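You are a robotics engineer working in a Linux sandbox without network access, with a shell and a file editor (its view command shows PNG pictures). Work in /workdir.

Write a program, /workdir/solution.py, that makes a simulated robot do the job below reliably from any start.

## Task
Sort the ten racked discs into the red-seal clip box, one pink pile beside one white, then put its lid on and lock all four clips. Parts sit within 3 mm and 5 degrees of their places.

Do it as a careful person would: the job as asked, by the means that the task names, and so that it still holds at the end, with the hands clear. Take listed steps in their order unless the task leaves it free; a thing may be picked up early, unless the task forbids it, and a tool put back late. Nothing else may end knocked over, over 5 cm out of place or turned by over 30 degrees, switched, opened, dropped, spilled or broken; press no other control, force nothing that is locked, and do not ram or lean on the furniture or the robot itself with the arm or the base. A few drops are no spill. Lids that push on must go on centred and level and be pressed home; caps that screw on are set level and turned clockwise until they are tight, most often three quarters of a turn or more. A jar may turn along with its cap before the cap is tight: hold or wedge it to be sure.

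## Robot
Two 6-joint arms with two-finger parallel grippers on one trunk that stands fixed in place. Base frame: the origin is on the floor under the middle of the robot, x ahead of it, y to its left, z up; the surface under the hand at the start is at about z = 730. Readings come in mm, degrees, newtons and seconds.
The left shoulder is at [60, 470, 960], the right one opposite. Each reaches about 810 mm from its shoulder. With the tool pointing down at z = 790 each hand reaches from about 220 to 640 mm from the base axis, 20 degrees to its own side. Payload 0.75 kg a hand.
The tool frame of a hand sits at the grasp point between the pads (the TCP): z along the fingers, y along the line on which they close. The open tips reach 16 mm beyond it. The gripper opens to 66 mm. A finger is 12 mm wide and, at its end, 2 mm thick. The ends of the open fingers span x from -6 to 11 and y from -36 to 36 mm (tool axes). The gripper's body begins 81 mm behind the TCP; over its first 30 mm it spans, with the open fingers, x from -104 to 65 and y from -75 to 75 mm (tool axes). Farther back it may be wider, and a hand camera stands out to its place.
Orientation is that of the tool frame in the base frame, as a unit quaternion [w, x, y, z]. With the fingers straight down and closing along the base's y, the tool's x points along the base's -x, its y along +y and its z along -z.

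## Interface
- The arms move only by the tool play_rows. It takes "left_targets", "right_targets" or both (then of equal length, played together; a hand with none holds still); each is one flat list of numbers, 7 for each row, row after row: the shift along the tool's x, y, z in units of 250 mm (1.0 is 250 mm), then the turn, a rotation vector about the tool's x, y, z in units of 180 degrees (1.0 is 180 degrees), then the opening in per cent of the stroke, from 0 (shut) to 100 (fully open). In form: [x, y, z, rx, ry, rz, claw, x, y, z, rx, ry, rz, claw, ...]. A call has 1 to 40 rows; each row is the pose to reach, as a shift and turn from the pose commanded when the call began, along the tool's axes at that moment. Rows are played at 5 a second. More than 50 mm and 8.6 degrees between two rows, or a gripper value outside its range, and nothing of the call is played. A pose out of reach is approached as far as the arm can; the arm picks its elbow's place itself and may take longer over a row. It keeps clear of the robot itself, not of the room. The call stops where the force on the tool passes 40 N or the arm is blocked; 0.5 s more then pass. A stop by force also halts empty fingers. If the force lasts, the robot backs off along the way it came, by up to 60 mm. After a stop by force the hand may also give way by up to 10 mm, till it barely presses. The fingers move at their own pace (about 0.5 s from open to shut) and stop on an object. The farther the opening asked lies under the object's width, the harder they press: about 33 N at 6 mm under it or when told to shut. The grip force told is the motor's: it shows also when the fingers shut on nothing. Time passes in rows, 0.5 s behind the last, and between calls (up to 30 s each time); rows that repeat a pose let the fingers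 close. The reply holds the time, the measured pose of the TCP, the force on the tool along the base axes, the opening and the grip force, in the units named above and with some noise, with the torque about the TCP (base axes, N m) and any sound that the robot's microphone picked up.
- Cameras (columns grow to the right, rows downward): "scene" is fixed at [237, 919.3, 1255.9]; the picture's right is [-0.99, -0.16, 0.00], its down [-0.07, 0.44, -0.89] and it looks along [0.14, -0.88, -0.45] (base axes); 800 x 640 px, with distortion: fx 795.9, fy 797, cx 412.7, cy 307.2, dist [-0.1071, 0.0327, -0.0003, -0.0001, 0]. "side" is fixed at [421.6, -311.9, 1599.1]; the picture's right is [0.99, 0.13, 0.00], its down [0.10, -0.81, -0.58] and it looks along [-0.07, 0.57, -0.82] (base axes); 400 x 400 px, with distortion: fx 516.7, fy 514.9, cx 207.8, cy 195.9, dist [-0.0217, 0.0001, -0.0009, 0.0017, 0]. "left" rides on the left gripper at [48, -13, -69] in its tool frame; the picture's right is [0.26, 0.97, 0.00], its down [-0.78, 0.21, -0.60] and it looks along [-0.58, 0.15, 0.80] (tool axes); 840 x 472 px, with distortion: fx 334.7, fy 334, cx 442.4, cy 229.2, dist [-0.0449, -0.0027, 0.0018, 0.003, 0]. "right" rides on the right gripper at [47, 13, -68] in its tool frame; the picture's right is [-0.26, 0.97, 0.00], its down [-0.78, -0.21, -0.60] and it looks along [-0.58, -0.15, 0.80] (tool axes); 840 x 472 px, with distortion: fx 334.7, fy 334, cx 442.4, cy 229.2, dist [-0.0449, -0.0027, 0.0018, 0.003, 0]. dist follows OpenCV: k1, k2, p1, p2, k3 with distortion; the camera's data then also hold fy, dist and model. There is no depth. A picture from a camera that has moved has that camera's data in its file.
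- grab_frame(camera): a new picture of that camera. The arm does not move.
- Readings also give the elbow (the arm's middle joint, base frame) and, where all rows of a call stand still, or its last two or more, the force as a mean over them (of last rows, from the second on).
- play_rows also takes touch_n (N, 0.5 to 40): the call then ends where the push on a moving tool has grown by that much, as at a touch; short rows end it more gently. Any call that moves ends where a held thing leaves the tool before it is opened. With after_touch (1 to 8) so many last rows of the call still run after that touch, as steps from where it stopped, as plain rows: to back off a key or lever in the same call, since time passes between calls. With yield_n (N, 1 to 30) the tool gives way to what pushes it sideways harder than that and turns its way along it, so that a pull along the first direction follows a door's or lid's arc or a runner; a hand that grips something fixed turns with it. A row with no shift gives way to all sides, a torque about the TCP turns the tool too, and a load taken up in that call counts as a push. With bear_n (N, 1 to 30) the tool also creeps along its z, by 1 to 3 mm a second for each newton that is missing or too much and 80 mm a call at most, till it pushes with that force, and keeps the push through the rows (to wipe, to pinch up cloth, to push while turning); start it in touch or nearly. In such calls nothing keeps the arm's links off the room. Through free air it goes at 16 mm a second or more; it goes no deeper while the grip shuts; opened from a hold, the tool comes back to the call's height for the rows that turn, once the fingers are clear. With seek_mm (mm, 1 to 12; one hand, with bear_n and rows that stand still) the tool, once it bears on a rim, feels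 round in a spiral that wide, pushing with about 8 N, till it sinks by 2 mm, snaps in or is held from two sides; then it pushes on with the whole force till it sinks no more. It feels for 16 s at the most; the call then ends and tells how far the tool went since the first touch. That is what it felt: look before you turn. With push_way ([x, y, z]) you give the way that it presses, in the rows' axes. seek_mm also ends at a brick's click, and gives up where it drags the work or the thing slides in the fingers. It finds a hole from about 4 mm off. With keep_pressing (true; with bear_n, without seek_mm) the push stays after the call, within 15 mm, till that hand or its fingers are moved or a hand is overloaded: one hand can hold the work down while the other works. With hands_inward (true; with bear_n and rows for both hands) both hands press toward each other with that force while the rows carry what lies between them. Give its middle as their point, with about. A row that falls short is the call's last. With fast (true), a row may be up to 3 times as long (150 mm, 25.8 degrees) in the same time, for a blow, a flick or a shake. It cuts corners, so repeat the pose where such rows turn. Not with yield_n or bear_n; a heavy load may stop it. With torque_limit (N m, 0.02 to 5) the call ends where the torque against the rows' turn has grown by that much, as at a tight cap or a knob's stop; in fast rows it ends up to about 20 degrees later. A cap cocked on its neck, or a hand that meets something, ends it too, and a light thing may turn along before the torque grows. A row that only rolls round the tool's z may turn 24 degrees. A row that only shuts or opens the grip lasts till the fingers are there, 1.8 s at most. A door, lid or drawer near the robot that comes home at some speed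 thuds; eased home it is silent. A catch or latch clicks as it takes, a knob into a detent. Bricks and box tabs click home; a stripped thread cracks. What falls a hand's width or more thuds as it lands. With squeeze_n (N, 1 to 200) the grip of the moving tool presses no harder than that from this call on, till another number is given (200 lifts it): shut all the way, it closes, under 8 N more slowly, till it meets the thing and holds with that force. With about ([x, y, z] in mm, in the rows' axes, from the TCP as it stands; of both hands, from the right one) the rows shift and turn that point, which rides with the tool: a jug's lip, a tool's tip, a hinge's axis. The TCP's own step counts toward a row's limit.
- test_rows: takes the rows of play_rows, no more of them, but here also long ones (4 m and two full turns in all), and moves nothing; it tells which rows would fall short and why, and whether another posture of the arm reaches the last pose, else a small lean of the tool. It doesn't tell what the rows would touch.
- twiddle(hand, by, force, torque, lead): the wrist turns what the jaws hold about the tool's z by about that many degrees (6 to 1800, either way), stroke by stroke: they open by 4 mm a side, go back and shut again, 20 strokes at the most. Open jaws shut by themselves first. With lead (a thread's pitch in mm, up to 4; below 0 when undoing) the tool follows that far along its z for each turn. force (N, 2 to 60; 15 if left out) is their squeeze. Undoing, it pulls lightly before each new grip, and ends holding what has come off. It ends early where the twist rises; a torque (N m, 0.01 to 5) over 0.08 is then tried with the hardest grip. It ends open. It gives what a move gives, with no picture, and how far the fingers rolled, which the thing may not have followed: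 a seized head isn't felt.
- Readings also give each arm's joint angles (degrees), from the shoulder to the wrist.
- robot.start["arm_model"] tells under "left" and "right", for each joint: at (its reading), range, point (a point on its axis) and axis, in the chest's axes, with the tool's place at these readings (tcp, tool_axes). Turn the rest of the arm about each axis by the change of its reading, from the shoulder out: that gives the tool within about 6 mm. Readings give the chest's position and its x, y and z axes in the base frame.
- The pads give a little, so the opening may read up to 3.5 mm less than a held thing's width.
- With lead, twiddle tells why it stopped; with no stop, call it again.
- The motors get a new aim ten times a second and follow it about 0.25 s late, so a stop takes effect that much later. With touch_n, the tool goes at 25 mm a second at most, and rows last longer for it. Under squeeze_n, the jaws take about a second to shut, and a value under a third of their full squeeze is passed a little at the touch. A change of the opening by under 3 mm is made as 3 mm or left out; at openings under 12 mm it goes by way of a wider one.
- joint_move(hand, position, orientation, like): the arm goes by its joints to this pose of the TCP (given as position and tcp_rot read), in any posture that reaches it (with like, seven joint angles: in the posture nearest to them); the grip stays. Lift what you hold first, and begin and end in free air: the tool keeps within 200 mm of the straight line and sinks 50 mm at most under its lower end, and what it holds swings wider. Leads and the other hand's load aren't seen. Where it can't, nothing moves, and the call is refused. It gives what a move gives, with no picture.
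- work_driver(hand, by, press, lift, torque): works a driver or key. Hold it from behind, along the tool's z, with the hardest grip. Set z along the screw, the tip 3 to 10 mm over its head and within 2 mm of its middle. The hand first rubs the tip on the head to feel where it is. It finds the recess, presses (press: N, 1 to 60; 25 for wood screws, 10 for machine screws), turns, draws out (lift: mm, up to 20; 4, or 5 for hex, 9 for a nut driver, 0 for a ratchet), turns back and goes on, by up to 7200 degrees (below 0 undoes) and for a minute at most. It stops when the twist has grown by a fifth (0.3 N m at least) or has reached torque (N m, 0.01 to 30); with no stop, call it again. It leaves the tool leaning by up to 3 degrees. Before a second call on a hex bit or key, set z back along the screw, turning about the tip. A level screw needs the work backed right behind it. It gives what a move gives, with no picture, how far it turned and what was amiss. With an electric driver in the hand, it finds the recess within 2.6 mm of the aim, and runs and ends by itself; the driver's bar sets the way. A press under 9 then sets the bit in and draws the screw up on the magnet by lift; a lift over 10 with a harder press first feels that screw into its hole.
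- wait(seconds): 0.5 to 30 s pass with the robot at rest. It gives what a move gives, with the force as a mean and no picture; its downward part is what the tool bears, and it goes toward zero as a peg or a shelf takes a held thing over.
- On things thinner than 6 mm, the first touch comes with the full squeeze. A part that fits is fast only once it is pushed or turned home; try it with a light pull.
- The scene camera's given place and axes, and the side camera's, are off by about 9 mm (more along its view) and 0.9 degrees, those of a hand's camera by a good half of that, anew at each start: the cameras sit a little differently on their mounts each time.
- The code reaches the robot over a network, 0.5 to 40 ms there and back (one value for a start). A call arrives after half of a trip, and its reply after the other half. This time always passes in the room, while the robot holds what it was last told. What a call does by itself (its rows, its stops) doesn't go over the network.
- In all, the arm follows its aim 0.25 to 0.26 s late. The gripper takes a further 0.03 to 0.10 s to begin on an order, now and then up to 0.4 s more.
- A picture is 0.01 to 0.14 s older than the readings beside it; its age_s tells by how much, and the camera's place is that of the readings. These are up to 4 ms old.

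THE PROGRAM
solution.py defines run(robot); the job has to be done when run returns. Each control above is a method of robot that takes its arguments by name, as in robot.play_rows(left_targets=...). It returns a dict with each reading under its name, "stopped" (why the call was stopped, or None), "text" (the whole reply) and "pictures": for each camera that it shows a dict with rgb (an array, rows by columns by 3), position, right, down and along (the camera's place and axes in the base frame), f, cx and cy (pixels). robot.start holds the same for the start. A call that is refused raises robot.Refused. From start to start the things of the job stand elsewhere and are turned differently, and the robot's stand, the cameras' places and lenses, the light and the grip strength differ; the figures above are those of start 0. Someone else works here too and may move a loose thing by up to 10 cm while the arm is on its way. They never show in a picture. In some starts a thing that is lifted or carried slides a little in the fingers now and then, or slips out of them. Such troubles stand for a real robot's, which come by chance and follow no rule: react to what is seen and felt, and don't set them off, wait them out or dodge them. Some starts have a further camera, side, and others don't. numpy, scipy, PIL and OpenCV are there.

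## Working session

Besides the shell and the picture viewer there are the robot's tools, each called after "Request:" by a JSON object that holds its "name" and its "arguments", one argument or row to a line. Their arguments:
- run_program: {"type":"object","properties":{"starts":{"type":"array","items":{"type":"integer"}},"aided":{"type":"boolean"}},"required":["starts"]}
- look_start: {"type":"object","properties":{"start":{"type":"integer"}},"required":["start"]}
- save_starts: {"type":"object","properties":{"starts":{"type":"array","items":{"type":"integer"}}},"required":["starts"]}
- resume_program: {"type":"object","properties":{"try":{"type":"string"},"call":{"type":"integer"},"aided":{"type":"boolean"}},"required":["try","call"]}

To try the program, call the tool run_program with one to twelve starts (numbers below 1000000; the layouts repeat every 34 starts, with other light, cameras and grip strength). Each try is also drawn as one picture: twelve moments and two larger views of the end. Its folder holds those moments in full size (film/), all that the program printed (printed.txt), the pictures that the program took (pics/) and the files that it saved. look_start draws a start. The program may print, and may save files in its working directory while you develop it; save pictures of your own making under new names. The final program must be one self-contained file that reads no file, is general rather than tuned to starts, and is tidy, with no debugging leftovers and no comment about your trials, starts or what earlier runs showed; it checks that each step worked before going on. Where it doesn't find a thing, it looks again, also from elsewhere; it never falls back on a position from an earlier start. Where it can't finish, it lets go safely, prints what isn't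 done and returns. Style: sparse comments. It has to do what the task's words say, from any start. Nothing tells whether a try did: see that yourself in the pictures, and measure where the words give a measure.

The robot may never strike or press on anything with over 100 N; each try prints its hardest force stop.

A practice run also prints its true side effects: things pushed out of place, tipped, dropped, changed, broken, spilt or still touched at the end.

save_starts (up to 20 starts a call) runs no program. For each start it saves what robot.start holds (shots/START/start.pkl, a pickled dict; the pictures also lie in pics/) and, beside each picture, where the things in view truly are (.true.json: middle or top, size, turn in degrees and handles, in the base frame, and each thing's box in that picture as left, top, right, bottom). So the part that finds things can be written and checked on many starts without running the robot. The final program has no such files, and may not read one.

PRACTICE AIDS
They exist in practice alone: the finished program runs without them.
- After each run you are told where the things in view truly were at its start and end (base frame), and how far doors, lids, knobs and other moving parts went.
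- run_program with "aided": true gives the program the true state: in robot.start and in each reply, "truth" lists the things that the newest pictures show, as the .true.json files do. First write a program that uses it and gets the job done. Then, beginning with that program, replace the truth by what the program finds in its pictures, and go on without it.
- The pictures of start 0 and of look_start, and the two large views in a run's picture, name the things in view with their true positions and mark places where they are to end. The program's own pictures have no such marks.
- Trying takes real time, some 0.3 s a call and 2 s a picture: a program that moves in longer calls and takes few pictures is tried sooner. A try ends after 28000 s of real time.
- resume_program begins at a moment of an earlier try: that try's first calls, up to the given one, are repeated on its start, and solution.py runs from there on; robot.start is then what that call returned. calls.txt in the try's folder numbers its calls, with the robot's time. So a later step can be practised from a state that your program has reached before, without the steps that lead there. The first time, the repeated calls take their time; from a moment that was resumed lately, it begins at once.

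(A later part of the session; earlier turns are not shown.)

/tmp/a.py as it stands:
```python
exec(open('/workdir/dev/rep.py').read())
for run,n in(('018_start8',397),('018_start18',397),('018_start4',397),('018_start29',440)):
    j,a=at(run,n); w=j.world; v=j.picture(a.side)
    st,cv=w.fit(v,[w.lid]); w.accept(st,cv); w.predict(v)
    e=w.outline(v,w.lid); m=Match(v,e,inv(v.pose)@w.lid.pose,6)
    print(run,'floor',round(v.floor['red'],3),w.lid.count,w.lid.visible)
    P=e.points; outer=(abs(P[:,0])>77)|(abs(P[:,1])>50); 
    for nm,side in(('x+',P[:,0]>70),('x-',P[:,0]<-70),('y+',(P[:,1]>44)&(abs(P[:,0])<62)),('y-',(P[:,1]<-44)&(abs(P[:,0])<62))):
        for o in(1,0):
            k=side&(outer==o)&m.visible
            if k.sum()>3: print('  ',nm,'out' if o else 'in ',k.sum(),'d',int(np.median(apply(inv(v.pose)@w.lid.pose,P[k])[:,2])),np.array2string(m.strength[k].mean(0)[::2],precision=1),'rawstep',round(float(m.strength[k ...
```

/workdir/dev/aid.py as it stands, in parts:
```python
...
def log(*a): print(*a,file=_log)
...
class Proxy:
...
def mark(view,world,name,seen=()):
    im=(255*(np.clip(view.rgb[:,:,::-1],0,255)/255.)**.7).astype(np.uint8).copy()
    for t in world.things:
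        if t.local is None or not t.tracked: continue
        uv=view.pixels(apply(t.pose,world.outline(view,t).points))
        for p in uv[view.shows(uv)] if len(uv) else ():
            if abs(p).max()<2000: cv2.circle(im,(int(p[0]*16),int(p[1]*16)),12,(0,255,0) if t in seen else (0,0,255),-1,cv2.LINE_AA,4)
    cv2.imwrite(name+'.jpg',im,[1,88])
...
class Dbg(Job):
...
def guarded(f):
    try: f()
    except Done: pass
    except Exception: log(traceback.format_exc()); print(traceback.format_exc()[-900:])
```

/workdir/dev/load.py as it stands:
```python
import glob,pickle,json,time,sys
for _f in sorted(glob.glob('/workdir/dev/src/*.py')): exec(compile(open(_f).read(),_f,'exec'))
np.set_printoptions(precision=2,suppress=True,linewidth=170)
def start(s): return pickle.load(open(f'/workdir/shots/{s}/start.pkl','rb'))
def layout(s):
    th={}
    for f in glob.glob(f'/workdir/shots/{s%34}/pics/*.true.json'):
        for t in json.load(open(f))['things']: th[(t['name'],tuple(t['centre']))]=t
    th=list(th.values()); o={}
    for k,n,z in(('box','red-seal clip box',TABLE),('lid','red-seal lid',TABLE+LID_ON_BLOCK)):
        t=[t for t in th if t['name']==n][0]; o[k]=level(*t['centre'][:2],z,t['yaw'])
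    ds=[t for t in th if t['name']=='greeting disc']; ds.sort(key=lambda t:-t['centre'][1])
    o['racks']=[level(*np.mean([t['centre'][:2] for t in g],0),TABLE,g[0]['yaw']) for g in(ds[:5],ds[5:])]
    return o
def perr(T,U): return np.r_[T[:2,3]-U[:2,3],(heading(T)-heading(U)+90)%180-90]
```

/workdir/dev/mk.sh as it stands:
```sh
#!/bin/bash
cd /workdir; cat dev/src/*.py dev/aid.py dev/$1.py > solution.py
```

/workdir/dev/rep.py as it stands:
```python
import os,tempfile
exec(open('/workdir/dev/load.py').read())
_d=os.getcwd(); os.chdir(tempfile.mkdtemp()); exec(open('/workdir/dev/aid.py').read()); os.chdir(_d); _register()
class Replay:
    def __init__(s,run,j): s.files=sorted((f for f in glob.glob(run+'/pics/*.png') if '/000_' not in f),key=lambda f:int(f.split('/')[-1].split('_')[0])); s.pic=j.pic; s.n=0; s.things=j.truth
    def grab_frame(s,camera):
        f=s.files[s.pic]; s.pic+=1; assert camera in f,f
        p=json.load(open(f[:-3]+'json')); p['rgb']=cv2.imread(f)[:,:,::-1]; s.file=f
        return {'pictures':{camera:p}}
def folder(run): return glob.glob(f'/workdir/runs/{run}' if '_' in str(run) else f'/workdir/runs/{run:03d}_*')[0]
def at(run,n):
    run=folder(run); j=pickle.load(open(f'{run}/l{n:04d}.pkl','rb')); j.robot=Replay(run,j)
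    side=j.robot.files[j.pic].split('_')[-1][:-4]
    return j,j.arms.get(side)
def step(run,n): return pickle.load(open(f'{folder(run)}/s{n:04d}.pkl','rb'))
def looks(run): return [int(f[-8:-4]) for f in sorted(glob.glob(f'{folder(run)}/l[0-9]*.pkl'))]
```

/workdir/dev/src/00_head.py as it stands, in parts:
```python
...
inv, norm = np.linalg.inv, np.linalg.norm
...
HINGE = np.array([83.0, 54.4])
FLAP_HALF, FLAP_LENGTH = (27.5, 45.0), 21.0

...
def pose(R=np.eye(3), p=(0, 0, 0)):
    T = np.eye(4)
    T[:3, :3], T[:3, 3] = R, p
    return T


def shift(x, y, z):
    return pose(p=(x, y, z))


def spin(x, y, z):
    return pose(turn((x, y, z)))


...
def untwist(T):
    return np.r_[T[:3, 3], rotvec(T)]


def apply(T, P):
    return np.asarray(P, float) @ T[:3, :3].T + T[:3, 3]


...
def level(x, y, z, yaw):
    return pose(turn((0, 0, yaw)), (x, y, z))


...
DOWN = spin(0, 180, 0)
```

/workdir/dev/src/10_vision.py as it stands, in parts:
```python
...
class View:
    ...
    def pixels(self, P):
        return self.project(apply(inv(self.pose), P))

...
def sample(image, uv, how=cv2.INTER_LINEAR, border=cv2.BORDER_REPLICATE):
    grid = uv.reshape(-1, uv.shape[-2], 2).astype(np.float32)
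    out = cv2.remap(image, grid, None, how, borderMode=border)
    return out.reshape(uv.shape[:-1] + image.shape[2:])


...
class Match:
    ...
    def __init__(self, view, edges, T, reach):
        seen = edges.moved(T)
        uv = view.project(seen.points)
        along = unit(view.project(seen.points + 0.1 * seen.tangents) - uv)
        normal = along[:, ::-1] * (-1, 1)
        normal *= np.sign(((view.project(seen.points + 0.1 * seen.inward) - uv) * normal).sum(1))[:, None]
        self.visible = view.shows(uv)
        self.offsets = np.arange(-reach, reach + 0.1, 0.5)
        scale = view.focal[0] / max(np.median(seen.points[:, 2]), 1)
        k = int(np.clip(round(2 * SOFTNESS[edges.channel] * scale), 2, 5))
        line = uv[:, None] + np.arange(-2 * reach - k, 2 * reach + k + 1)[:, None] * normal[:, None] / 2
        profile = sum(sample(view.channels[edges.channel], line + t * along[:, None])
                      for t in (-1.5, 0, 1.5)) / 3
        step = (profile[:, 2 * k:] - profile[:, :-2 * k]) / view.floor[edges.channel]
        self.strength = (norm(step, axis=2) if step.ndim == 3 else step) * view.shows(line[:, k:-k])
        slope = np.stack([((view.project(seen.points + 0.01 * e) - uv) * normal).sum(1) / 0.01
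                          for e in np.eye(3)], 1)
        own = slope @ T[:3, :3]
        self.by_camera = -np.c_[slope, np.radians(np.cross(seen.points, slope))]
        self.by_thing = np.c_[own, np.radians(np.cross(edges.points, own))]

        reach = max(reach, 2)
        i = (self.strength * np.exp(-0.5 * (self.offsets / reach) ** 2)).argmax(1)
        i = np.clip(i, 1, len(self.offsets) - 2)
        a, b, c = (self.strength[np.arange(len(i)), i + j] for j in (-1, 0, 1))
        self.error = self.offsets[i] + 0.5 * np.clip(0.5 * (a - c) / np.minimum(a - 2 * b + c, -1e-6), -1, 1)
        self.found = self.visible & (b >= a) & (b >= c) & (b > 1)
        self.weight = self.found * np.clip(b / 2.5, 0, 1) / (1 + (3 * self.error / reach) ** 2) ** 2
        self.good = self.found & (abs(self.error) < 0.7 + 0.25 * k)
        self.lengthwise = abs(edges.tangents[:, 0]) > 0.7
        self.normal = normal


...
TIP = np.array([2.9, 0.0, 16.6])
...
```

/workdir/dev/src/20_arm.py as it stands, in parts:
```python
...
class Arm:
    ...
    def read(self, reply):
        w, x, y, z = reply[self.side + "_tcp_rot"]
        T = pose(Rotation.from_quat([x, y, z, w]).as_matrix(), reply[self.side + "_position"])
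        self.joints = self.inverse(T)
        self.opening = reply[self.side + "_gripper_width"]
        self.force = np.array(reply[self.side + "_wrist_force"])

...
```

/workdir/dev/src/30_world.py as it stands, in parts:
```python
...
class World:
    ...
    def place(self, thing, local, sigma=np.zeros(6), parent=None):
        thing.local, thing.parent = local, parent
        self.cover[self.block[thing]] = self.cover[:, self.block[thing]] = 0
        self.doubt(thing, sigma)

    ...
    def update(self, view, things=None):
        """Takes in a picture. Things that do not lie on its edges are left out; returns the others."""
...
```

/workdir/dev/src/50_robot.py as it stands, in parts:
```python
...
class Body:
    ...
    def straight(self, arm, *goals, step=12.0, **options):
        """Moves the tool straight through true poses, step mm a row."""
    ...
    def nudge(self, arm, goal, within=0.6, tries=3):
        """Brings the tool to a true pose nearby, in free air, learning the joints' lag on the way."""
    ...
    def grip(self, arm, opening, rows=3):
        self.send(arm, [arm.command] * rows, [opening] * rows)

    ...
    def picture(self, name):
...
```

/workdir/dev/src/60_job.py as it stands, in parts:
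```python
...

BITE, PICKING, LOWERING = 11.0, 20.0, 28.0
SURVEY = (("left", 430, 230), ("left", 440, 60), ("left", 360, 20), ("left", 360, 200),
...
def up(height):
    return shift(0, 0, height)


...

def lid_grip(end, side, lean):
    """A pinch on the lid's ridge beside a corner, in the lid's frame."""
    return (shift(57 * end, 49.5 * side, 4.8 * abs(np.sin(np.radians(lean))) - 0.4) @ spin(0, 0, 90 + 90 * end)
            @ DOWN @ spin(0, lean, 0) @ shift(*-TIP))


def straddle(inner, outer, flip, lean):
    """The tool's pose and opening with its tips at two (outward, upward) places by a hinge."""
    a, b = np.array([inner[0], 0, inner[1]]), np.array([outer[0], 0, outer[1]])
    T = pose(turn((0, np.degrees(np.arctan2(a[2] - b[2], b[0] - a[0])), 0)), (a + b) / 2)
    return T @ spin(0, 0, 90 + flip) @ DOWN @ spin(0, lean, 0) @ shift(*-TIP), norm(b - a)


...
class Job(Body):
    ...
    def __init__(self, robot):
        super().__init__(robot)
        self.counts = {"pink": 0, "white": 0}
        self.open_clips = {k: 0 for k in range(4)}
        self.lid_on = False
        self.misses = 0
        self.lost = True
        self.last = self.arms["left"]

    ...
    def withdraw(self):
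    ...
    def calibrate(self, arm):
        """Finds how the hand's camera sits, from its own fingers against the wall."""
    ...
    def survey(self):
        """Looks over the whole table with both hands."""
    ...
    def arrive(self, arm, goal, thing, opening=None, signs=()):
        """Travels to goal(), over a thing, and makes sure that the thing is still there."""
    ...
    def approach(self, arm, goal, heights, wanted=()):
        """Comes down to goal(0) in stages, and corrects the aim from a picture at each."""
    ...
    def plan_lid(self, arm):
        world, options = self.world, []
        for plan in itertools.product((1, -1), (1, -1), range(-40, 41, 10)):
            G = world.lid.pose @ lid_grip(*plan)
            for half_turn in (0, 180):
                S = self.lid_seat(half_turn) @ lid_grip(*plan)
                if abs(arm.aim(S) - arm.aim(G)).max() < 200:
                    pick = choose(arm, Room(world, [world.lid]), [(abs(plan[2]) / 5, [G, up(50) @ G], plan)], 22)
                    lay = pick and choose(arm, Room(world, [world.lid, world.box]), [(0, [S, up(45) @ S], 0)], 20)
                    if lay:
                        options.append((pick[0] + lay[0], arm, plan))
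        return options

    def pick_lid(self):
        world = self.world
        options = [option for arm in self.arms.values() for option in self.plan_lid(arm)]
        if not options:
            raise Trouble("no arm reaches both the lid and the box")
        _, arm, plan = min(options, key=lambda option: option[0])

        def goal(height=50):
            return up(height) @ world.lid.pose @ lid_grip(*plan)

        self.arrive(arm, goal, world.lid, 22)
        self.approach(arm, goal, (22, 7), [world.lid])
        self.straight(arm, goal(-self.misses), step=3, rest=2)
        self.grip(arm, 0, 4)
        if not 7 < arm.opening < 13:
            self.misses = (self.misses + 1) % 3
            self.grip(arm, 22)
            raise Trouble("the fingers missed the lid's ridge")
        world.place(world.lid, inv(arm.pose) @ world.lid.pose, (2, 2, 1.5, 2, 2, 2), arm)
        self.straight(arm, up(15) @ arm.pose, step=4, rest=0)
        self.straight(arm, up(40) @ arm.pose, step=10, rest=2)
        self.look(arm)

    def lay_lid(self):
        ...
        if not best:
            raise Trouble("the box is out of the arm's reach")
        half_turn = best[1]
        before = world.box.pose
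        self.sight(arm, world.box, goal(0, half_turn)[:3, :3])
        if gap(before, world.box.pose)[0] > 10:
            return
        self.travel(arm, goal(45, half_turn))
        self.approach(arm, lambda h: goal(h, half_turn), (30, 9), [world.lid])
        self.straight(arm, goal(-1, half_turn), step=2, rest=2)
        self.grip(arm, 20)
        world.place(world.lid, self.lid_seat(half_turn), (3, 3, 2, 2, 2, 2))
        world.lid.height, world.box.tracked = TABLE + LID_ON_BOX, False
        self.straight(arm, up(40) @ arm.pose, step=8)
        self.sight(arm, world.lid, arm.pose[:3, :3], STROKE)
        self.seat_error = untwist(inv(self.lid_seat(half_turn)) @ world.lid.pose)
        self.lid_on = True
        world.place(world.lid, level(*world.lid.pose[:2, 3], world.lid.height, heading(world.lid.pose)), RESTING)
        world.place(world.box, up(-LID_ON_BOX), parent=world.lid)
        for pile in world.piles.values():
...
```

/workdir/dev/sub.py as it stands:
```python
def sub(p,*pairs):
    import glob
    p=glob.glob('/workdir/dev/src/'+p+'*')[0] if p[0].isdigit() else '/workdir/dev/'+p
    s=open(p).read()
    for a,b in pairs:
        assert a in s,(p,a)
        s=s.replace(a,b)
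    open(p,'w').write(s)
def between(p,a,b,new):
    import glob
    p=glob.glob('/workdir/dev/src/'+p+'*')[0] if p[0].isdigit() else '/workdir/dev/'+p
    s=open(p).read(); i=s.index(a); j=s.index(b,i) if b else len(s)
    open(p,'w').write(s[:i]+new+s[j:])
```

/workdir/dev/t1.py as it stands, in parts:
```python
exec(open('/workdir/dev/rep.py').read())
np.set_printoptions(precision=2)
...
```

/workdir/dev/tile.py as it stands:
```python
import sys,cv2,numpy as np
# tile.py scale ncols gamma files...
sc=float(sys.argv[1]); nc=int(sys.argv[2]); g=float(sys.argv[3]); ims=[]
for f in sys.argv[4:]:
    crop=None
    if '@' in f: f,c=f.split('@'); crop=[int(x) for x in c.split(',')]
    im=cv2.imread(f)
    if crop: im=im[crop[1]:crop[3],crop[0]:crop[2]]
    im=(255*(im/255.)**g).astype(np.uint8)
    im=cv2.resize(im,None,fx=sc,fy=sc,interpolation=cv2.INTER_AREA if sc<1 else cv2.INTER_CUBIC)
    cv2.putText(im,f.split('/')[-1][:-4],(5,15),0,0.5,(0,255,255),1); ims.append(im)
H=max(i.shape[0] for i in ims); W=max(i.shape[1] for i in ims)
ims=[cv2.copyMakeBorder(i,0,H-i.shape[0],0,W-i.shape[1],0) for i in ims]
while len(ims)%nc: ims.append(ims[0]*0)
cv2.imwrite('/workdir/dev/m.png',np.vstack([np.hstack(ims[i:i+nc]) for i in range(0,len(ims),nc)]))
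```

```bash
cd /workdir; cat > /tmp/ed.py <<'EOF'
exec(open('/workdir/dev/sub.py').read())
sub('10',('''        self.offsets = np.arange(-reach, reach + 0.1, 0.5)
        scale = view.focal[0] / max(np.median(seen.points[:, 2]), 1)
''','''        scale = view.focal[0] / max(np.median(seen.points[:, 2]), 60)
        reach = max(reach, round(1.2 * scale))
        self.offsets = np.arange(-reach, reach + 0.1, 0.5)
'''),('''        reach = max(reach, 2)
''',''),('abs(self.error) < 0.7 + 0.25 * k)','abs(self.error) < max(0.7 + 0.25 * k, 0.9 * scale))'))
EOF
python3 /tmp/ed.py; python3 /tmp/a.py | grep floor; cat > dev/e8.py <<'EOF'
def lidtruth(j): return [(t['centre'],t['yaw'],t['tilt']) for t in j.robot.things if t['name']=='red-seal lid']
def snap(j,arm,what):
    v=j.picture(arm.side); mark(v,j.world,f'v{j.robot.n:04d}')
    log(f'  #{j.robot.n}',what,'tip in lid',apply(inv(j.world.lid.pose)@arm.pose,TIP),f'o{arm.opening:.1f}',lidtruth(j))
def main(j):
    w=j.world
    for a in j.arms.values(): j.calibrate(a)
    j.survey()
    options=[o for a in j.arms.values() for o in j.plan_lid(a)]
    _,arm,plan=min(options,key=lambda o:o[0]); log(arm.side,plan)
    def goal(h=50): return up(h)@w.lid.pose@lid_grip(*plan)
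    for depth in(0,-1,-2,-3,-4):
        try:
            j.arrive(arm,goal,w.lid,22)
            j.approach(arm,goal,(22,7),[w.lid])
            j.straight(arm,goal(depth),step=3,rest=2); snap(j,arm,f'down {depth}')
            j.grip(arm,0,4); snap(j,arm,'shut')
            T=arm.pose; j.straight(arm,up(12)@T,step=4,rest=2); snap(j,arm,'lifted'); j.straight(arm,up(1)@T,step=4,rest=2)
            j.grip(arm,22); j.straight(arm,goal(40))
        except Trouble as e: log('TROUBLE',e); j.withdraw()
def run(robot):
    j=Dbg(Proxy(robot)); guarded(lambda:main(j))
EOF
dev/mk.sh e8
```

```text
018_start8 floor 0.047 74 109
018_start18 floor 0.025 68 106
018_start4 floor 0.052 33 76
018_start29 floor 0.026 27 56
```

Request:
{"name": "run_program", "arguments": {
  "starts": [18,8],
  "aided": true
}}

```text
start 18: the program ran to its end; ended at 171 s after 90 calls; force stops 0; side effects: none; picture: runs/019_start18/film.png
truly, at the start (base frame, mm): red-seal clip box middle [400.0, 172.0, 760.0], turned 60.0 degrees; greeting disc middle [344.0, 351.0, 775.0], turned -94.0 degrees; greeting disc middle [380.0, 349.0, 775.0], turned -94.0 degrees; greeting disc middle [416.0, 347.0, 775.0], turned -94.0 degrees; greeting disc middle [452.0, 344.0, 775.0], turned -94.0 degrees; greeting disc middle [488.0, 342.0, 775.0], turned -94.0 degrees; greeting disc middle [371.0, -83.0, 775.0], turned -116.0 degrees; greeting disc middle [403.0, -98.0, 775.0], turned -116.0 degrees; greeting disc middle [436.0, -114.0, 775.0], turned -116.0 degrees; greeting disc middle [468.0, -130.0, 775.0], turned -116.0 degrees; greeting disc middle [500.0, -146.0, 775.0], turned -116.0 degrees; red-seal lid middle [585.0, 112.0, 776.0], turned -88.0 degrees; disc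 rack middle [436.0, -114.0, 744.0], turned -116.0 degrees; red lid four-dot clip middle [520.0, 110.0, 780.0], turned to 0.0 degrees (shut 90.0, open 0.0); disc rack middle [416.0, 347.0, 744.0], turned -94.0 degrees; red lid one-dot clip middle [588.0, 20.0, 780.0], turned to 0.0 degrees (shut 90.0, open 0.0)
truly, at the end (base frame, mm): red-seal clip box middle [400.0, 172.0, 760.0], turned 60.0 degrees; greeting disc middle [344.0, 351.0, 775.0], turned -94.0 degrees; greeting disc middle [380.0, 349.0, 775.0], turned -94.0 degrees; greeting disc middle [416.0, 347.0, 775.0], turned -94.0 degrees; greeting disc middle [452.0, 344.0, 775.0], turned -94.0 degrees; greeting disc middle [488.0, 342.0, 775.0], turned -94.0 degrees; greeting disc middle [371.0, -83.0, 775.0], turned -116.0 degrees; greeting disc middle [403.0, -98.0, 775.0], turned -116.0 degrees; greeting disc middle [436.0, -114.0, 775.0], turned -116.0 degrees; greeting disc middle [468.0, -130.0, 775.0], turned -116.0 degrees; greeting disc middle [500.0, -146.0, 775.0], turned -116.0 degrees; red-seal lid middle [523.0, 110.0, 760.0], turned -88.0 degrees; red lid two-dot clip middle [581.0, 112.0, 789.0], turned to 0.0 degrees (shut 90.0, open 0.0); red lid three-dot clip middle [519.0, 203.0, 763.0], turned to 0.0 degrees (shut 90.0, open 0.0); lid block middle [585.0, 112.0, 752.0], turned -88.0 degrees; red lid four-dot clip middle [463.0, 109.0, 736.0], turned to -0.5 degrees (shut 90.0, open 0.0)
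truly, parts that move: red lid four-dot clip turns from 90 (shut) to 0 (open) degrees: 0 at the start, -0.5 to 0 on the way, -0.5 at the end; red lid one-dot clip turns from 90 (shut) to 0 (open) degrees: 0 at the start, 0 to 0 on the way, 0 at the end; red lid three-dot clip turns from 90 (shut) to 0 (open) degrees: 0 at the start, 0 to 0 on the way, 0 at the end; red lid two-dot clip turns from 90 (shut) to 0 (open) degrees: 0 at the start, 0 to 0 on the way, 0 at the end

start 8: the program ran to its end; ended at 212 s after 131 calls; force stops 0; side effects: none; picture: runs/019_start8/film.png
truly, at the start (base frame, mm): red-seal clip box middle [321.0, 18.0, 760.0], turned -43.0 degrees; greeting disc middle [241.0, 186.0, 775.0], turned -80.0 degrees; greeting disc middle [276.0, 193.0, 775.0], turned -80.0 degrees; greeting disc middle [312.0, 199.0, 775.0], turned -80.0 degrees; greeting disc middle [347.0, 206.0, 775.0], turned -80.0 degrees; greeting disc middle [383.0, 212.0, 775.0], turned -80.0 degrees; greeting disc middle [303.0, -140.0, 775.0], turned -113.0 degrees; greeting disc middle [336.0, -154.0, 775.0], turned -113.0 degrees; greeting disc middle [369.0, -168.0, 775.0], turned -113.0 degrees; greeting disc middle [402.0, -182.0, 775.0], turned -113.0 degrees; greeting disc middle [435.0, -197.0, 775.0], turned -113.0 degrees; red-seal lid middle [507.0, 30.0, 776.0], turned -94.0 degrees; disc rack middle [369.0, -168.0, 744.0], turned -113.0 degrees; red lid one-dot clip middle [500.0, -62.0, 780.0], turned to 0.0 degrees (shut 90.0, open 0.0); red lid four-dot clip middle [442.0, 35.0, 780.0], turned to 0.0 degrees (shut 90.0, open 0.0); lid block middle [507.0, 30.0, 752.0], turned -94.0 degrees
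truly, at the end (base frame, mm): red-seal clip box middle [319.0, 18.0, 760.0], turned -44.0 degrees; greeting disc middle [241.0, 186.0, 775.0], turned -80.0 degrees; greeting disc middle [276.0, 193.0, 775.0], turned -80.0 degrees; greeting disc middle [312.0, 199.0, 775.0], turned -80.0 degrees; greeting disc middle [347.0, 206.0, 775.0], turned -80.0 degrees; greeting disc middle [383.0, 212.0, 775.0], turned -80.0 degrees; greeting disc middle [303.0, -140.0, 775.0], turned -113.0 degrees; greeting disc middle [336.0, -154.0, 775.0], turned -113.0 degrees; greeting disc middle [369.0, -168.0, 775.0], turned -113.0 degrees; greeting disc middle [402.0, -182.0, 775.0], turned -113.0 degrees; greeting disc middle [435.0, -197.0, 775.0], turned -113.0 degrees; red-seal lid middle [464.0, 39.0, 767.0], turned -77.0 degrees; red lid two-dot clip middle [519.0, 56.0, 798.0], turned to 0.0 degrees (shut 90.0, open 0.0); red lid one-dot clip middle [483.0, -50.0, 784.0], turned to 0.0 degrees (shut 90.0, open 0.0); red lid four-dot clip middle [406.0, 23.0, 743.0], turned to 0.0 degrees (shut 90.0, open 0.0); lid block middle [507.0, 30.0, 752.0], turned -94.0 degrees
truly, parts that move: red lid one-dot clip turns from 90 (shut) to 0 (open) degrees: 0 at the start, 0 to 0 on the way, 0 at the end; red lid four-dot clip turns from 90 (shut) to 0 (open) degrees: 0 at the start, 0 to 0 on the way, 0 at the end; red lid three-dot clip turns from 90 (shut) to 0 (open) degrees: 0 at the start, 0 to 0 on the way, 0 at the end; red lid two-dot clip turns from 90 (shut) to 0 (open) degrees: 0 at the start, 0 to 0 on the way, 0 at the end
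```

```bash
cd /workdir; for s in 18 8; do echo S$s; grep -E "tip in|TROUBLE|^left|^right" runs/019_start$s/log.txt | cut -c1-150; done; grep -h "play_rows\|grab_fr\|joint_move" runs/018_start*/log.txt | cut -c1-250 | sort -u -k3 | head -8
```

```text
S18
left (1, 1, 0)
  #43 down 0 tip in lid [57.1 49.5 -1.3] o22.0 [([583.0, 110.0, 783.0], -90.0, 16)]
  #45 shut tip in lid [57.2 49.7 -1.5] o0.0 [([523.0, 110.0, 760.0], -88.0, 24)]
  #47 lifted tip in lid [56.2 48.3 11.4] o0.0 [([523.0, 110.0, 760.0], -88.0, 24)]
TROUBLE the lid is not where it was
TROUBLE the lid is not where it was
TROUBLE the lid is not where it was
TROUBLE the lid is not where it was
S8
left (1, 1, 0)
  #73 down 0 tip in lid [57.  51.  -2.3] o22.5 [([507.0, 30.0, 779.0], -94.0, 6)]
  #75 shut tip in lid [57.1 51.2 -2.6] o0.0 [([498.0, 34.0, 777.0], -86.0, 2)]
  #77 lifted tip in lid [57.  52.1 10.9] o0.0 [([498.0, 34.0, 776.0], -86.0, 0)]
TROUBLE the lid has moved
  #104 down -2 tip in lid [57.6 48.6 -1.6] o22.1 [([494.0, 37.0, 777.0], -82.0, 4)]
  #106 shut tip in lid [57.3 51.5 -4.4] o0.0 [([487.0, 38.0, 777.0], -78.0, 4)]
  #108 lifted tip in lid [57.4 51.7  6.4] o0.0 [([487.0, 38.0, 777.0], -78.0, 4)]
TROUBLE the lid is not where it was
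TROUBLE the lid is not where it was
   #24 play_rows None ["right joints allow a turn about the tool's z of: [120.0, -220.0]"]
   #2 play_rows None ['left_mean force: [6.88, -6.66, 2.51]', 'right_mean force: [-1.5, -1.48, -1.57]', "left joints allow a turn about the tool's z of: [220.0, -120.0]"]
   #2 play_rows None ['left_mean force: [7.01, -6.57, 3.16]', 'right_mean force: [1.86, 1.8, 0.68]', "left joints allow a turn about the tool's z of: [220.0, -120.0]"]
   #2 play_rows None ['left_mean force: [7.1, -7.04, 3.62]', 'right_mean force: [-0.08, 0.21, -0.46]', "left joints allow a turn about the tool's z of: [220.0, -120.0]"]
   #2 play_rows None ['left_mean force: [7.35, -6.98, 4.07]', 'right_mean force: [1.63, 1.82, 0.1]', "left joints allow a turn about the tool's z of: [220.0, -120.0]"]
   #2 play_rows None ['left_mean force: [7.49, -7.44, 3.56]', 'right_mean force: [3.68, 6.95, 4.28]', "left joints allow a turn about the tool's z of: [220.0, -120.0]"]
   #2 play_rows None ['left_mean force: [7.53, -5.5, 3.2]', 'right_mean force: [-7.88, -12.14, -5.39]', "left joints allow a turn about the tool's z of: [220.0, -120.0]"]
   #2 play_rows None ['left_mean force: [7.7, -5.82, 2.87]', 'right_mean force: [4.43, 7.06, 2.73]', "left joints allow a turn about the tool's z of: [220.0, -120.0]"]
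```

```bash
cd /workdir; python3 - <<'EOF'
import json,glob
seen=set()
for f in glob.glob('shots/18/pics/*.true.json'):
    for t in json.load(open(f))['things']:
        if t['name'] not in seen and 'lid' in t['name']: seen.add(t['name']); print({k:v for k,v in t.items() if k!='box'})
EOF
cat dev/e5.py | head -60; ls runs/019_start8/pics | tail -32 | tr '\n' ' '; python3 dev/tile.py 1.6 2 0.8 runs/019_start8/v0073.jpg@300,20,720,280 runs/019_start8/v0075.jpg@300,20,720,280 runs/019_start18/v0041.jpg@300,20,720,280 runs/019_start18/v0043.jpg@300,20,720,280
```

```text
{'name': 'red-seal lid', 'centre': [585.0, 112.0, 776.0], 'size': [165.0, 110.0, 10.0], 'yaw': -88.0, 'tilt': 0, 'foot_top_z': [771.0, 781.0]}
{'name': 'red lid four-dot clip', 'centre': [520.0, 110.0, 780.0], 'handles': [[513.0, 110.0, 780.0]], 'moves': 'turns', 'axis': [0.03, -1.0, 0.0], 'pivot': [531.0, 111.0, 779.0], 'now': 0.0, 'shut_open': [90.0, 0.0]}
{'name': 'red lid one-dot clip', 'centre': [588.0, 20.0, 780.0], 'handles': [[588.0, 12.0, 780.0]], 'moves': 'turns', 'axis': [1.0, 0.03, 0.0], 'pivot': [588.0, 30.0, 779.0], 'now': 0.0, 'shut_open': [90.0, 0.0]}
def run(robot):
    b=revive(robot,'/workdir/runs/007_start17/held.pkl'); w=b.world; arm=b.arms['left']; H=b.extra
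    w.place(w.box,level(304,185,TABLE,-85),RESTING); w.lid.pose=None
    def goal(up):
        B=w.box.pose
        return min((B@spin(0,0,a)@shift(0,0,61+up)@inv(H) for a in(0,180)),key=lambda T:gap(T,arm.tool)[1])
    b.straight(arm,shift(0,0,30)@arm.tool)
    b.straight(arm,shift(60,0,0)@goal(60),25,rest=2); b.look(arm,None,'p0')
    for up in(40,15,7):
        b.straight(arm,goal(up)); b.nudge(arm,goal(up)); b.look(arm,None,f'p{up}'); tell(robot)
    b.nudge(arm,goal(7))
    for up in(4,2,0,-2,-4,-7):
        b.straight(arm,goal(up),2,rest=2); print(up,untwist(inv(goal(0))@arm.tool),arm.force,b.reply['text'][-100:] if 'sound' in b.reply['text'].lower() else ''); tell(robot)
    b.look(arm,None,'p_on')
    b.grip(arm,20,3); tell(robot); b.straight(arm,shift(0,0,40)@arm.tool,8,rest=2); tell(robot); b.look(arm,None,'p_off')
    print(b.reply['text']); robot.grab_frame(camera='scene'); dump(b,'on')
112_left.json 112_left.png 116_left.json 116_left.png 120_left.json 120_left.png 125_left.json 125_left.png 127_left.json 127_left.png 130_left.json 130_left.png 135_left.json 135_left.png 137_left.json 137_left.png 140_left.json 140_left.png 142_left.json 142_left.png 145_left.json 145_left.png 147_left.json 147_left.png 149_left.json 149_left.png 152_left.json 152_left.png 154_left.json 154_left.png 157_left.json 157_left.png [ WARN:0@0.026] global loadsave.cpp:275 findDecoder imread_('runs/019_start18/v0041.jpg'): can't open/read file: check file path/integrity
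Traceback (most recent call last):
  File "/workdir/dev/tile.py", line 8, in <module>
    if crop: im=im[crop[1]:crop[3],crop[0]:crop[2]]
                ~~^^^^^^^^^^^^^^^^^^^^^^^^^^^^^^^^^
TypeError: 'NoneType' object is not subscriptable
```

View /workdir/dev/m.png

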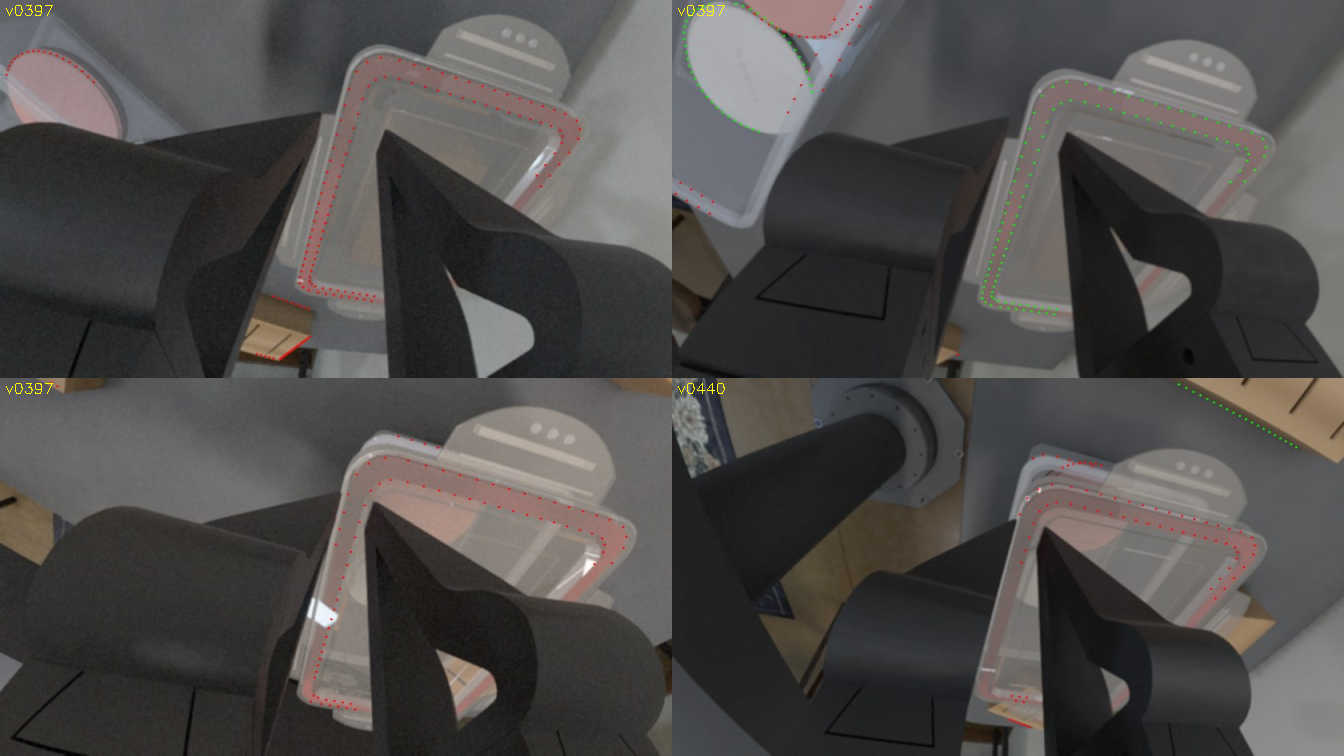

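```bash
cd /workdir; ls runs/019_start18/v00[34]*; sed -n 8,16p runs/019_start18/log.txt | cut -c1-150; f=$(ls runs/019_start18/v00[34]*.jpg | grep -B1 v0043 | head -1); python3 dev/tile.py 1.5 2 0.8 runs/019_start8/v0073.jpg@300,20,740,280 runs/019_start8/v0075.jpg@300,20,740,280 $f@300,20,740,280 runs/019_start18/v0043.jpg@300,20,740,280
```

```text
runs/019_start18/v0030.jpg
runs/019_start18/v0033.jpg
runs/019_start18/v0036.jpg
runs/019_start18/v0038.jpg
runs/019_start18/v0043.jpg
runs/019_start18/v0045.jpg
runs/019_start18/v0047.jpg
  #28 r t1.2 o66.0 corr[ 1.8  6.1 -1.6] r0:24/41 r1:66/82 box:66/82 lid:32/48 Ebox[2.6 0.9 0. ] Elid[ 3.6  1.  -0.4]
  #30 r t0.1 o66.0 corr[ 3.1 -1.2 -0.2] r0:29/48 r1:40/72 box:99/139 lid:84/112 Ebox[2.9 1.4 0.1] Elid[ 3.8  1.6 -0.3]
left (1, 1, 0)
  #33 l t0.1 o22.0 corr[2.4 2.3 1.7] box:20/28 lid:83/117 Ebox[ 5.1  0.4 -0.2] Elid[ 5.6 -0.2 -0.6]
  #36 l t0.1 o22.0 corr[ 0.1 -0.  -0. ] !box:12/19 lid:77/110 Elid[ 5.8 -0.2 -0.5]
  #38 l t0.1 o22.0 corr[ 0.1 -0.  -0.2] !box:5/13 lid:67/106 Elid[ 5.8 -0.2 -0.4]
  #43 down 0 tip in lid [57.1 49.5 -1.3] o22.0 [([583.0, 110.0, 783.0], -90.0, 16)]
  #45 shut tip in lid [57.2 49.7 -1.5] o0.0 [([523.0, 110.0, 760.0], -88.0, 24)]
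  #47 lifted tip in lid [56.2 48.3 11.4] o0.0 [([523.0, 110.0, 760.0], -88.0, 24)]
```

View /workdir/dev/m.png

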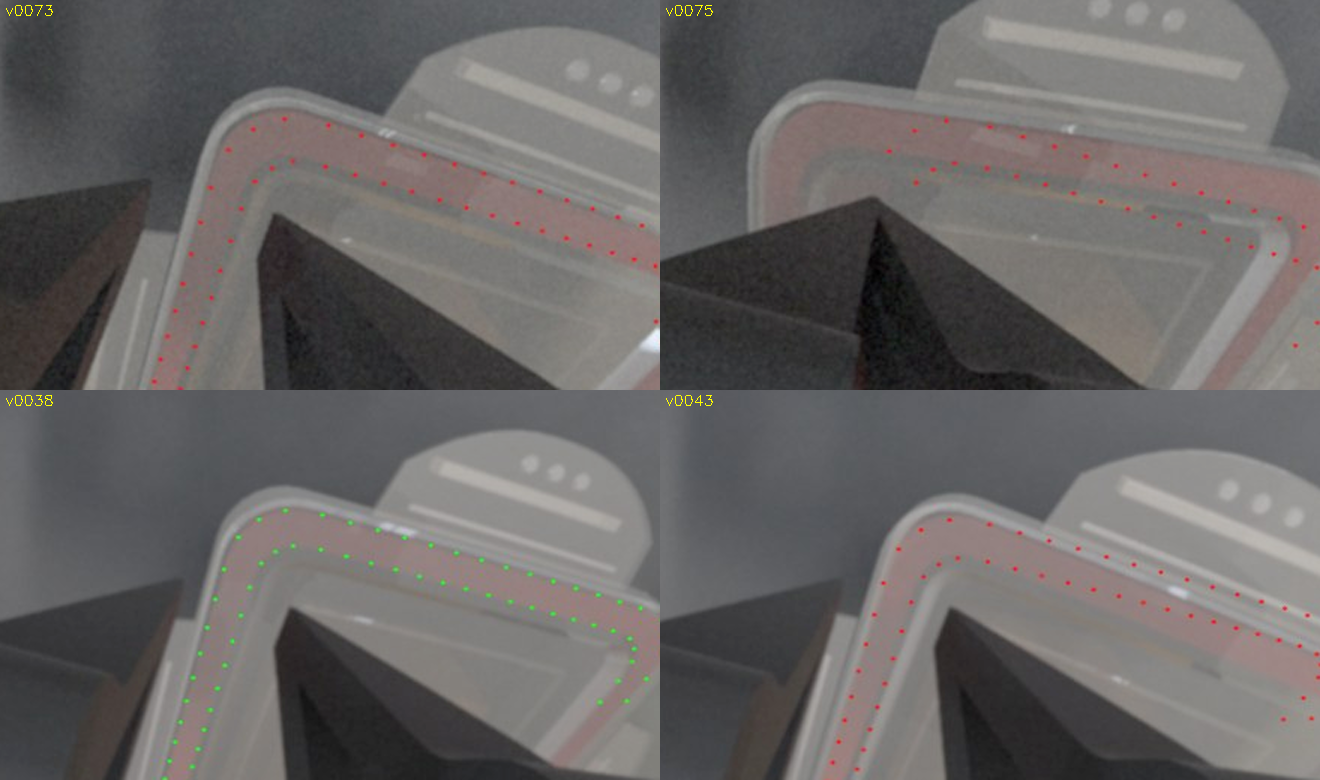

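```bash
cd /workdir; cat > /tmp/a.py <<'EOF'
exec(open('/workdir/dev/rep.py').read())
ims=[]
for run,n in(('019_start18',33),('019_start18',38)):
    j,a=at(run,n); w=j.world; v=j.picture(a.side); w.update(v)
    xs=np.arange(20,112,1/7); ys=np.arange(85,10,-1/7); gx,gy=np.meshgrid(xs,ys)
    P=apply(w.lid.pose,np.stack([gx,gy,0*gx+1.0],-1)); im=sample(v.rgb,v.pixels(P))[:,:,::-1]
    im=np.clip((im-40)*1.8,0,255).astype(np.uint8).copy()
    for x in range(20,112,10): cv2.line(im,(int((x-20)*7),0),(int((x-20)*7),12),(0,255,255)); cv2.putText(im,str(x),(int((x-20)*7),24),0,0.4,(0,255,255))
    for y in range(20,85,10): cv2.line(im,(0,int((85-y)*7)),(12,int((85-y)*7)),(0,255,255)); cv2.putText(im,str(y),(14,int((85-y)*7)+4),0,0.4,(0,255,255))
    ims.append(im); print(apply(inv(w.lid.pose),v.pose[:3,3]))
cv2.imwrite('dev/m.png',np.hstack(ims))
EOF
python3 /tmp/a.py
```

```text
[103.9  61.7 142.2]
[101.2  64.   97.1]
```

View /workdir/dev/m.png

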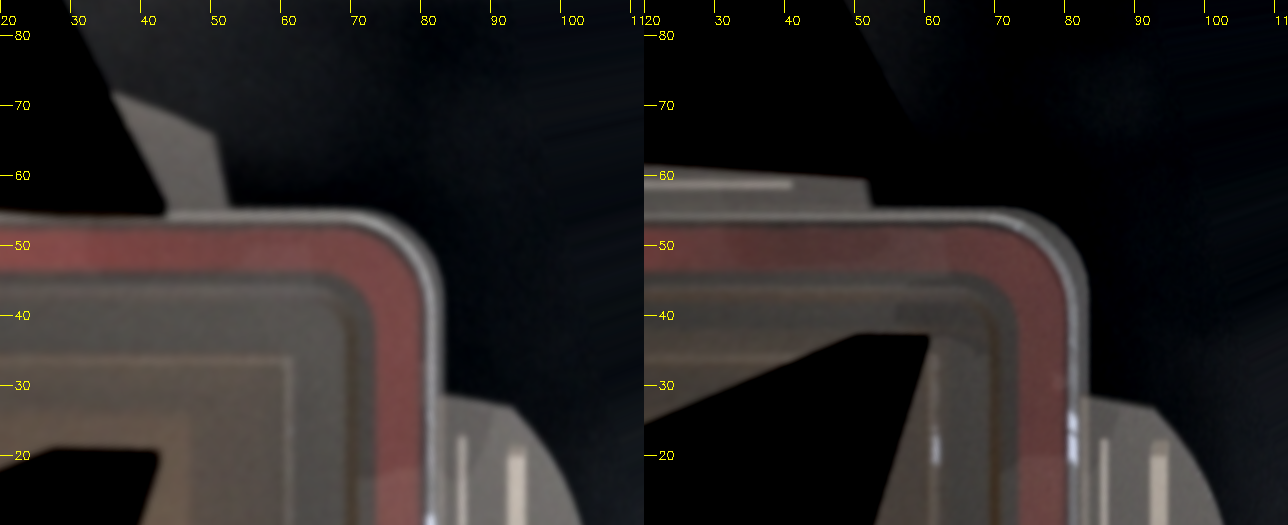

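```bash
cd /workdir; cat > /tmp/ed.py <<'EOF'
exec(open('/workdir/dev/sub.py').read())
sub('00',('FLAP_HALF, FLAP_LENGTH = (27.5, 45.0), 21.0','FLAP_HALF, FLAP_LENGTH = (28.7, 52.5), 21.0'))
between('60','def lid_grip(','def straddle','''def lid_grip(end, side, flip, lean):
    """A pinch across a corner of the lid's ridge, in the lid's frame, with the outer finger the lower."""
    corner = level(72.8 * end, 45.3 * side, 4.8 * abs(np.sin(np.radians(lean))) - 2.0, np.degrees(np.arctan2(side, end)))
    return corner @ spin(0, 7, 0) @ spin(0, 0, flip) @ DOWN @ spin(0, lean, 0) @ shift(*-TIP)


''')
sub('60',('itertools.product((1, -1), (1, -1), range(-40, 41, 10))','itertools.product((1, -1), (1, -1), (90, -90), range(-30, 31, 10))'),
('(abs(plan[2]) / 5, [G, up(50) @ G], plan)], 22)','(abs(plan[3]) / 3, [G, up(50) @ G], plan)], PINCHING)'),
('BITE, PICKING, LOWERING = 11.0, 20.0, 28.0','BITE, PICKING, LOWERING, PINCHING = 11.0, 20.0, 28.0, 26.0'),
('self.arrive(arm, goal, world.lid, 22)','self.arrive(arm, goal, world.lid, PINCHING)'),
('''        self.approach(arm, goal, (22, 7), [world.lid])
        self.straight(arm, goal(-self.misses), step=3, rest=2)
        self.grip(arm, 0, 4)
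        if not 7 < arm.opening < 13:
            self.misses = (self.misses + 1) % 3
            self.grip(arm, 22)
''','''        self.approach(arm, goal, (24, 9), [world.lid])
        for height in (5, 2, 0):
            self.nudge(arm, goal(height), within=0.3, tries=1)
        self.send(arm, [arm.command] * 6, [23, 20, 17, 0, 0, 0])
        if not 8 < arm.opening < 20:
            self.grip(arm, PINCHING)
'''),('        self.misses = 0\n',''),('self.grip(arm, 20)\n        world.place(world.lid, self.lid_seat','self.grip(arm, 24)\n        world.place(world.lid, self.lid_seat'),
('self.approach(arm, lambda h: goal(h, half_turn), (30, 9), [world.lid])','self.approach(arm, lambda h: goal(h, half_turn), (28, 10))'))
EOF
python3 /tmp/ed.py; cat > dev/e8.py <<'EOF'
def lidtruth(j): return [(t['centre'],t['yaw'],t['tilt']) for t in j.robot.things if t['name'].startswith('red-seal')]
def snap(j,arm,what):
    v=j.picture(arm.side); mark(v,j.world,f'v{j.robot.n:04d}'); w=j.world
    log(f'  #{j.robot.n}',what,'tip in lid',apply(inv(w.lid.pose)@arm.pose,TIP),'lid in box',untwist(inv(w.box.pose)@w.lid.pose),f'o{arm.opening:.1f}',lidtruth(j))
class E(Dbg):
    def send(s,arm,c,o,**k):
        shut=list(o[:2])==[23,20]; opn=s.world.lid.parent is arm and o[0]==24
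        if shut or opn: snap(s,arm,'before')
        super().send(arm,c,o,**k)
        if shut or opn: snap(s,arm,'after')
    def next_step(s):
        r=s.world.racked; s.world.racked=[]
        try: return super().next_step()
        finally: s.world.racked=r
def run(robot):
    j=E(Proxy(robot)); j.stop_at='lock_clip'; j.most=3; guarded(j.work)
EOF
dev/mk.sh e8; python3 dev/t_plan.py | awk '{print $1, $(NF-7),$(NF-6),$(NF-5),$(NF-4),$(NF-3),$(NF-2),$(NF-1)}' | paste - - - | cut -c1-170
```

```text
0 lid (3, 'l', (-1, -1, -90, 0))	1 lid (5, 'l', (-1, -1, -90, 0))	2 lid (5, 'l', (-1, -1, -90, 0))
3 lid (5, 'l', (-1, -1, -90, 0))	4 lid (4, 'l', (-1, -1, -90, 0))	5 lid (4, 'l', (-1, 1, -90, 0))
6 lid (3, 'l', (1, -1, 90, 0))	7 lid (3, 'l', (-1, 1, -90, 0))	8 lid (3, 'r', (1, -1, 90, 0))
9 lid (3, 'r', (1, -1, 90, 0))	10 lid (4, 'l', (-1, -1, -90, 0))	11 lid (3, 'l', (-1, -1, -90, 0))
12 lid (3, 'l', (-1, -1, -90, 0))	13 lid (3, 'l', (-1, -1, -90, 0))	14 lid (3, 'l', (-1, -1, -90, 0))
15 lid (4, 'l', (-1, -1, -90, 0))	16 lid (4, 'r', (1, -1, 90, 0))	17 lid (3, 'l', (1, -1, 90, 0))
18 lid (4, 'l', (-1, -1, -90, 0))	19 lid (3, 'l', (-1, -1, -90, 0))	20 lid (3, 'l', (-1, 1, -90, 0))
21 lid (3, 'l', (-1, -1, -90, 0))	22 lid (3, 'l', (-1, -1, -90, 0))	23 lid (4, 'l', (-1, 1, -90, 0))
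24 lid (4, 'r', (1, -1, 90, 0))	25 lid (4, 'l', (1, -1, 90, 0))	26 lid (3, 'l', (1, -1, 90, 0))
27 lid (4, 'l', (-1, -1, -90, 0))	28 lid (3, 'l', (-1, -1, -90, 0))	29 lid (4, 'l', (-1, -1, -90, 0))
30 lid (4, 'l', (-1, -1, -90, 0))	31 lid (3, 'l', (1, -1, 90, 0))	32 lid (4, 'l', (-1, 1, -90, 0))
33 lid (3, 'l', (-1, 1, -90, 0))		
```

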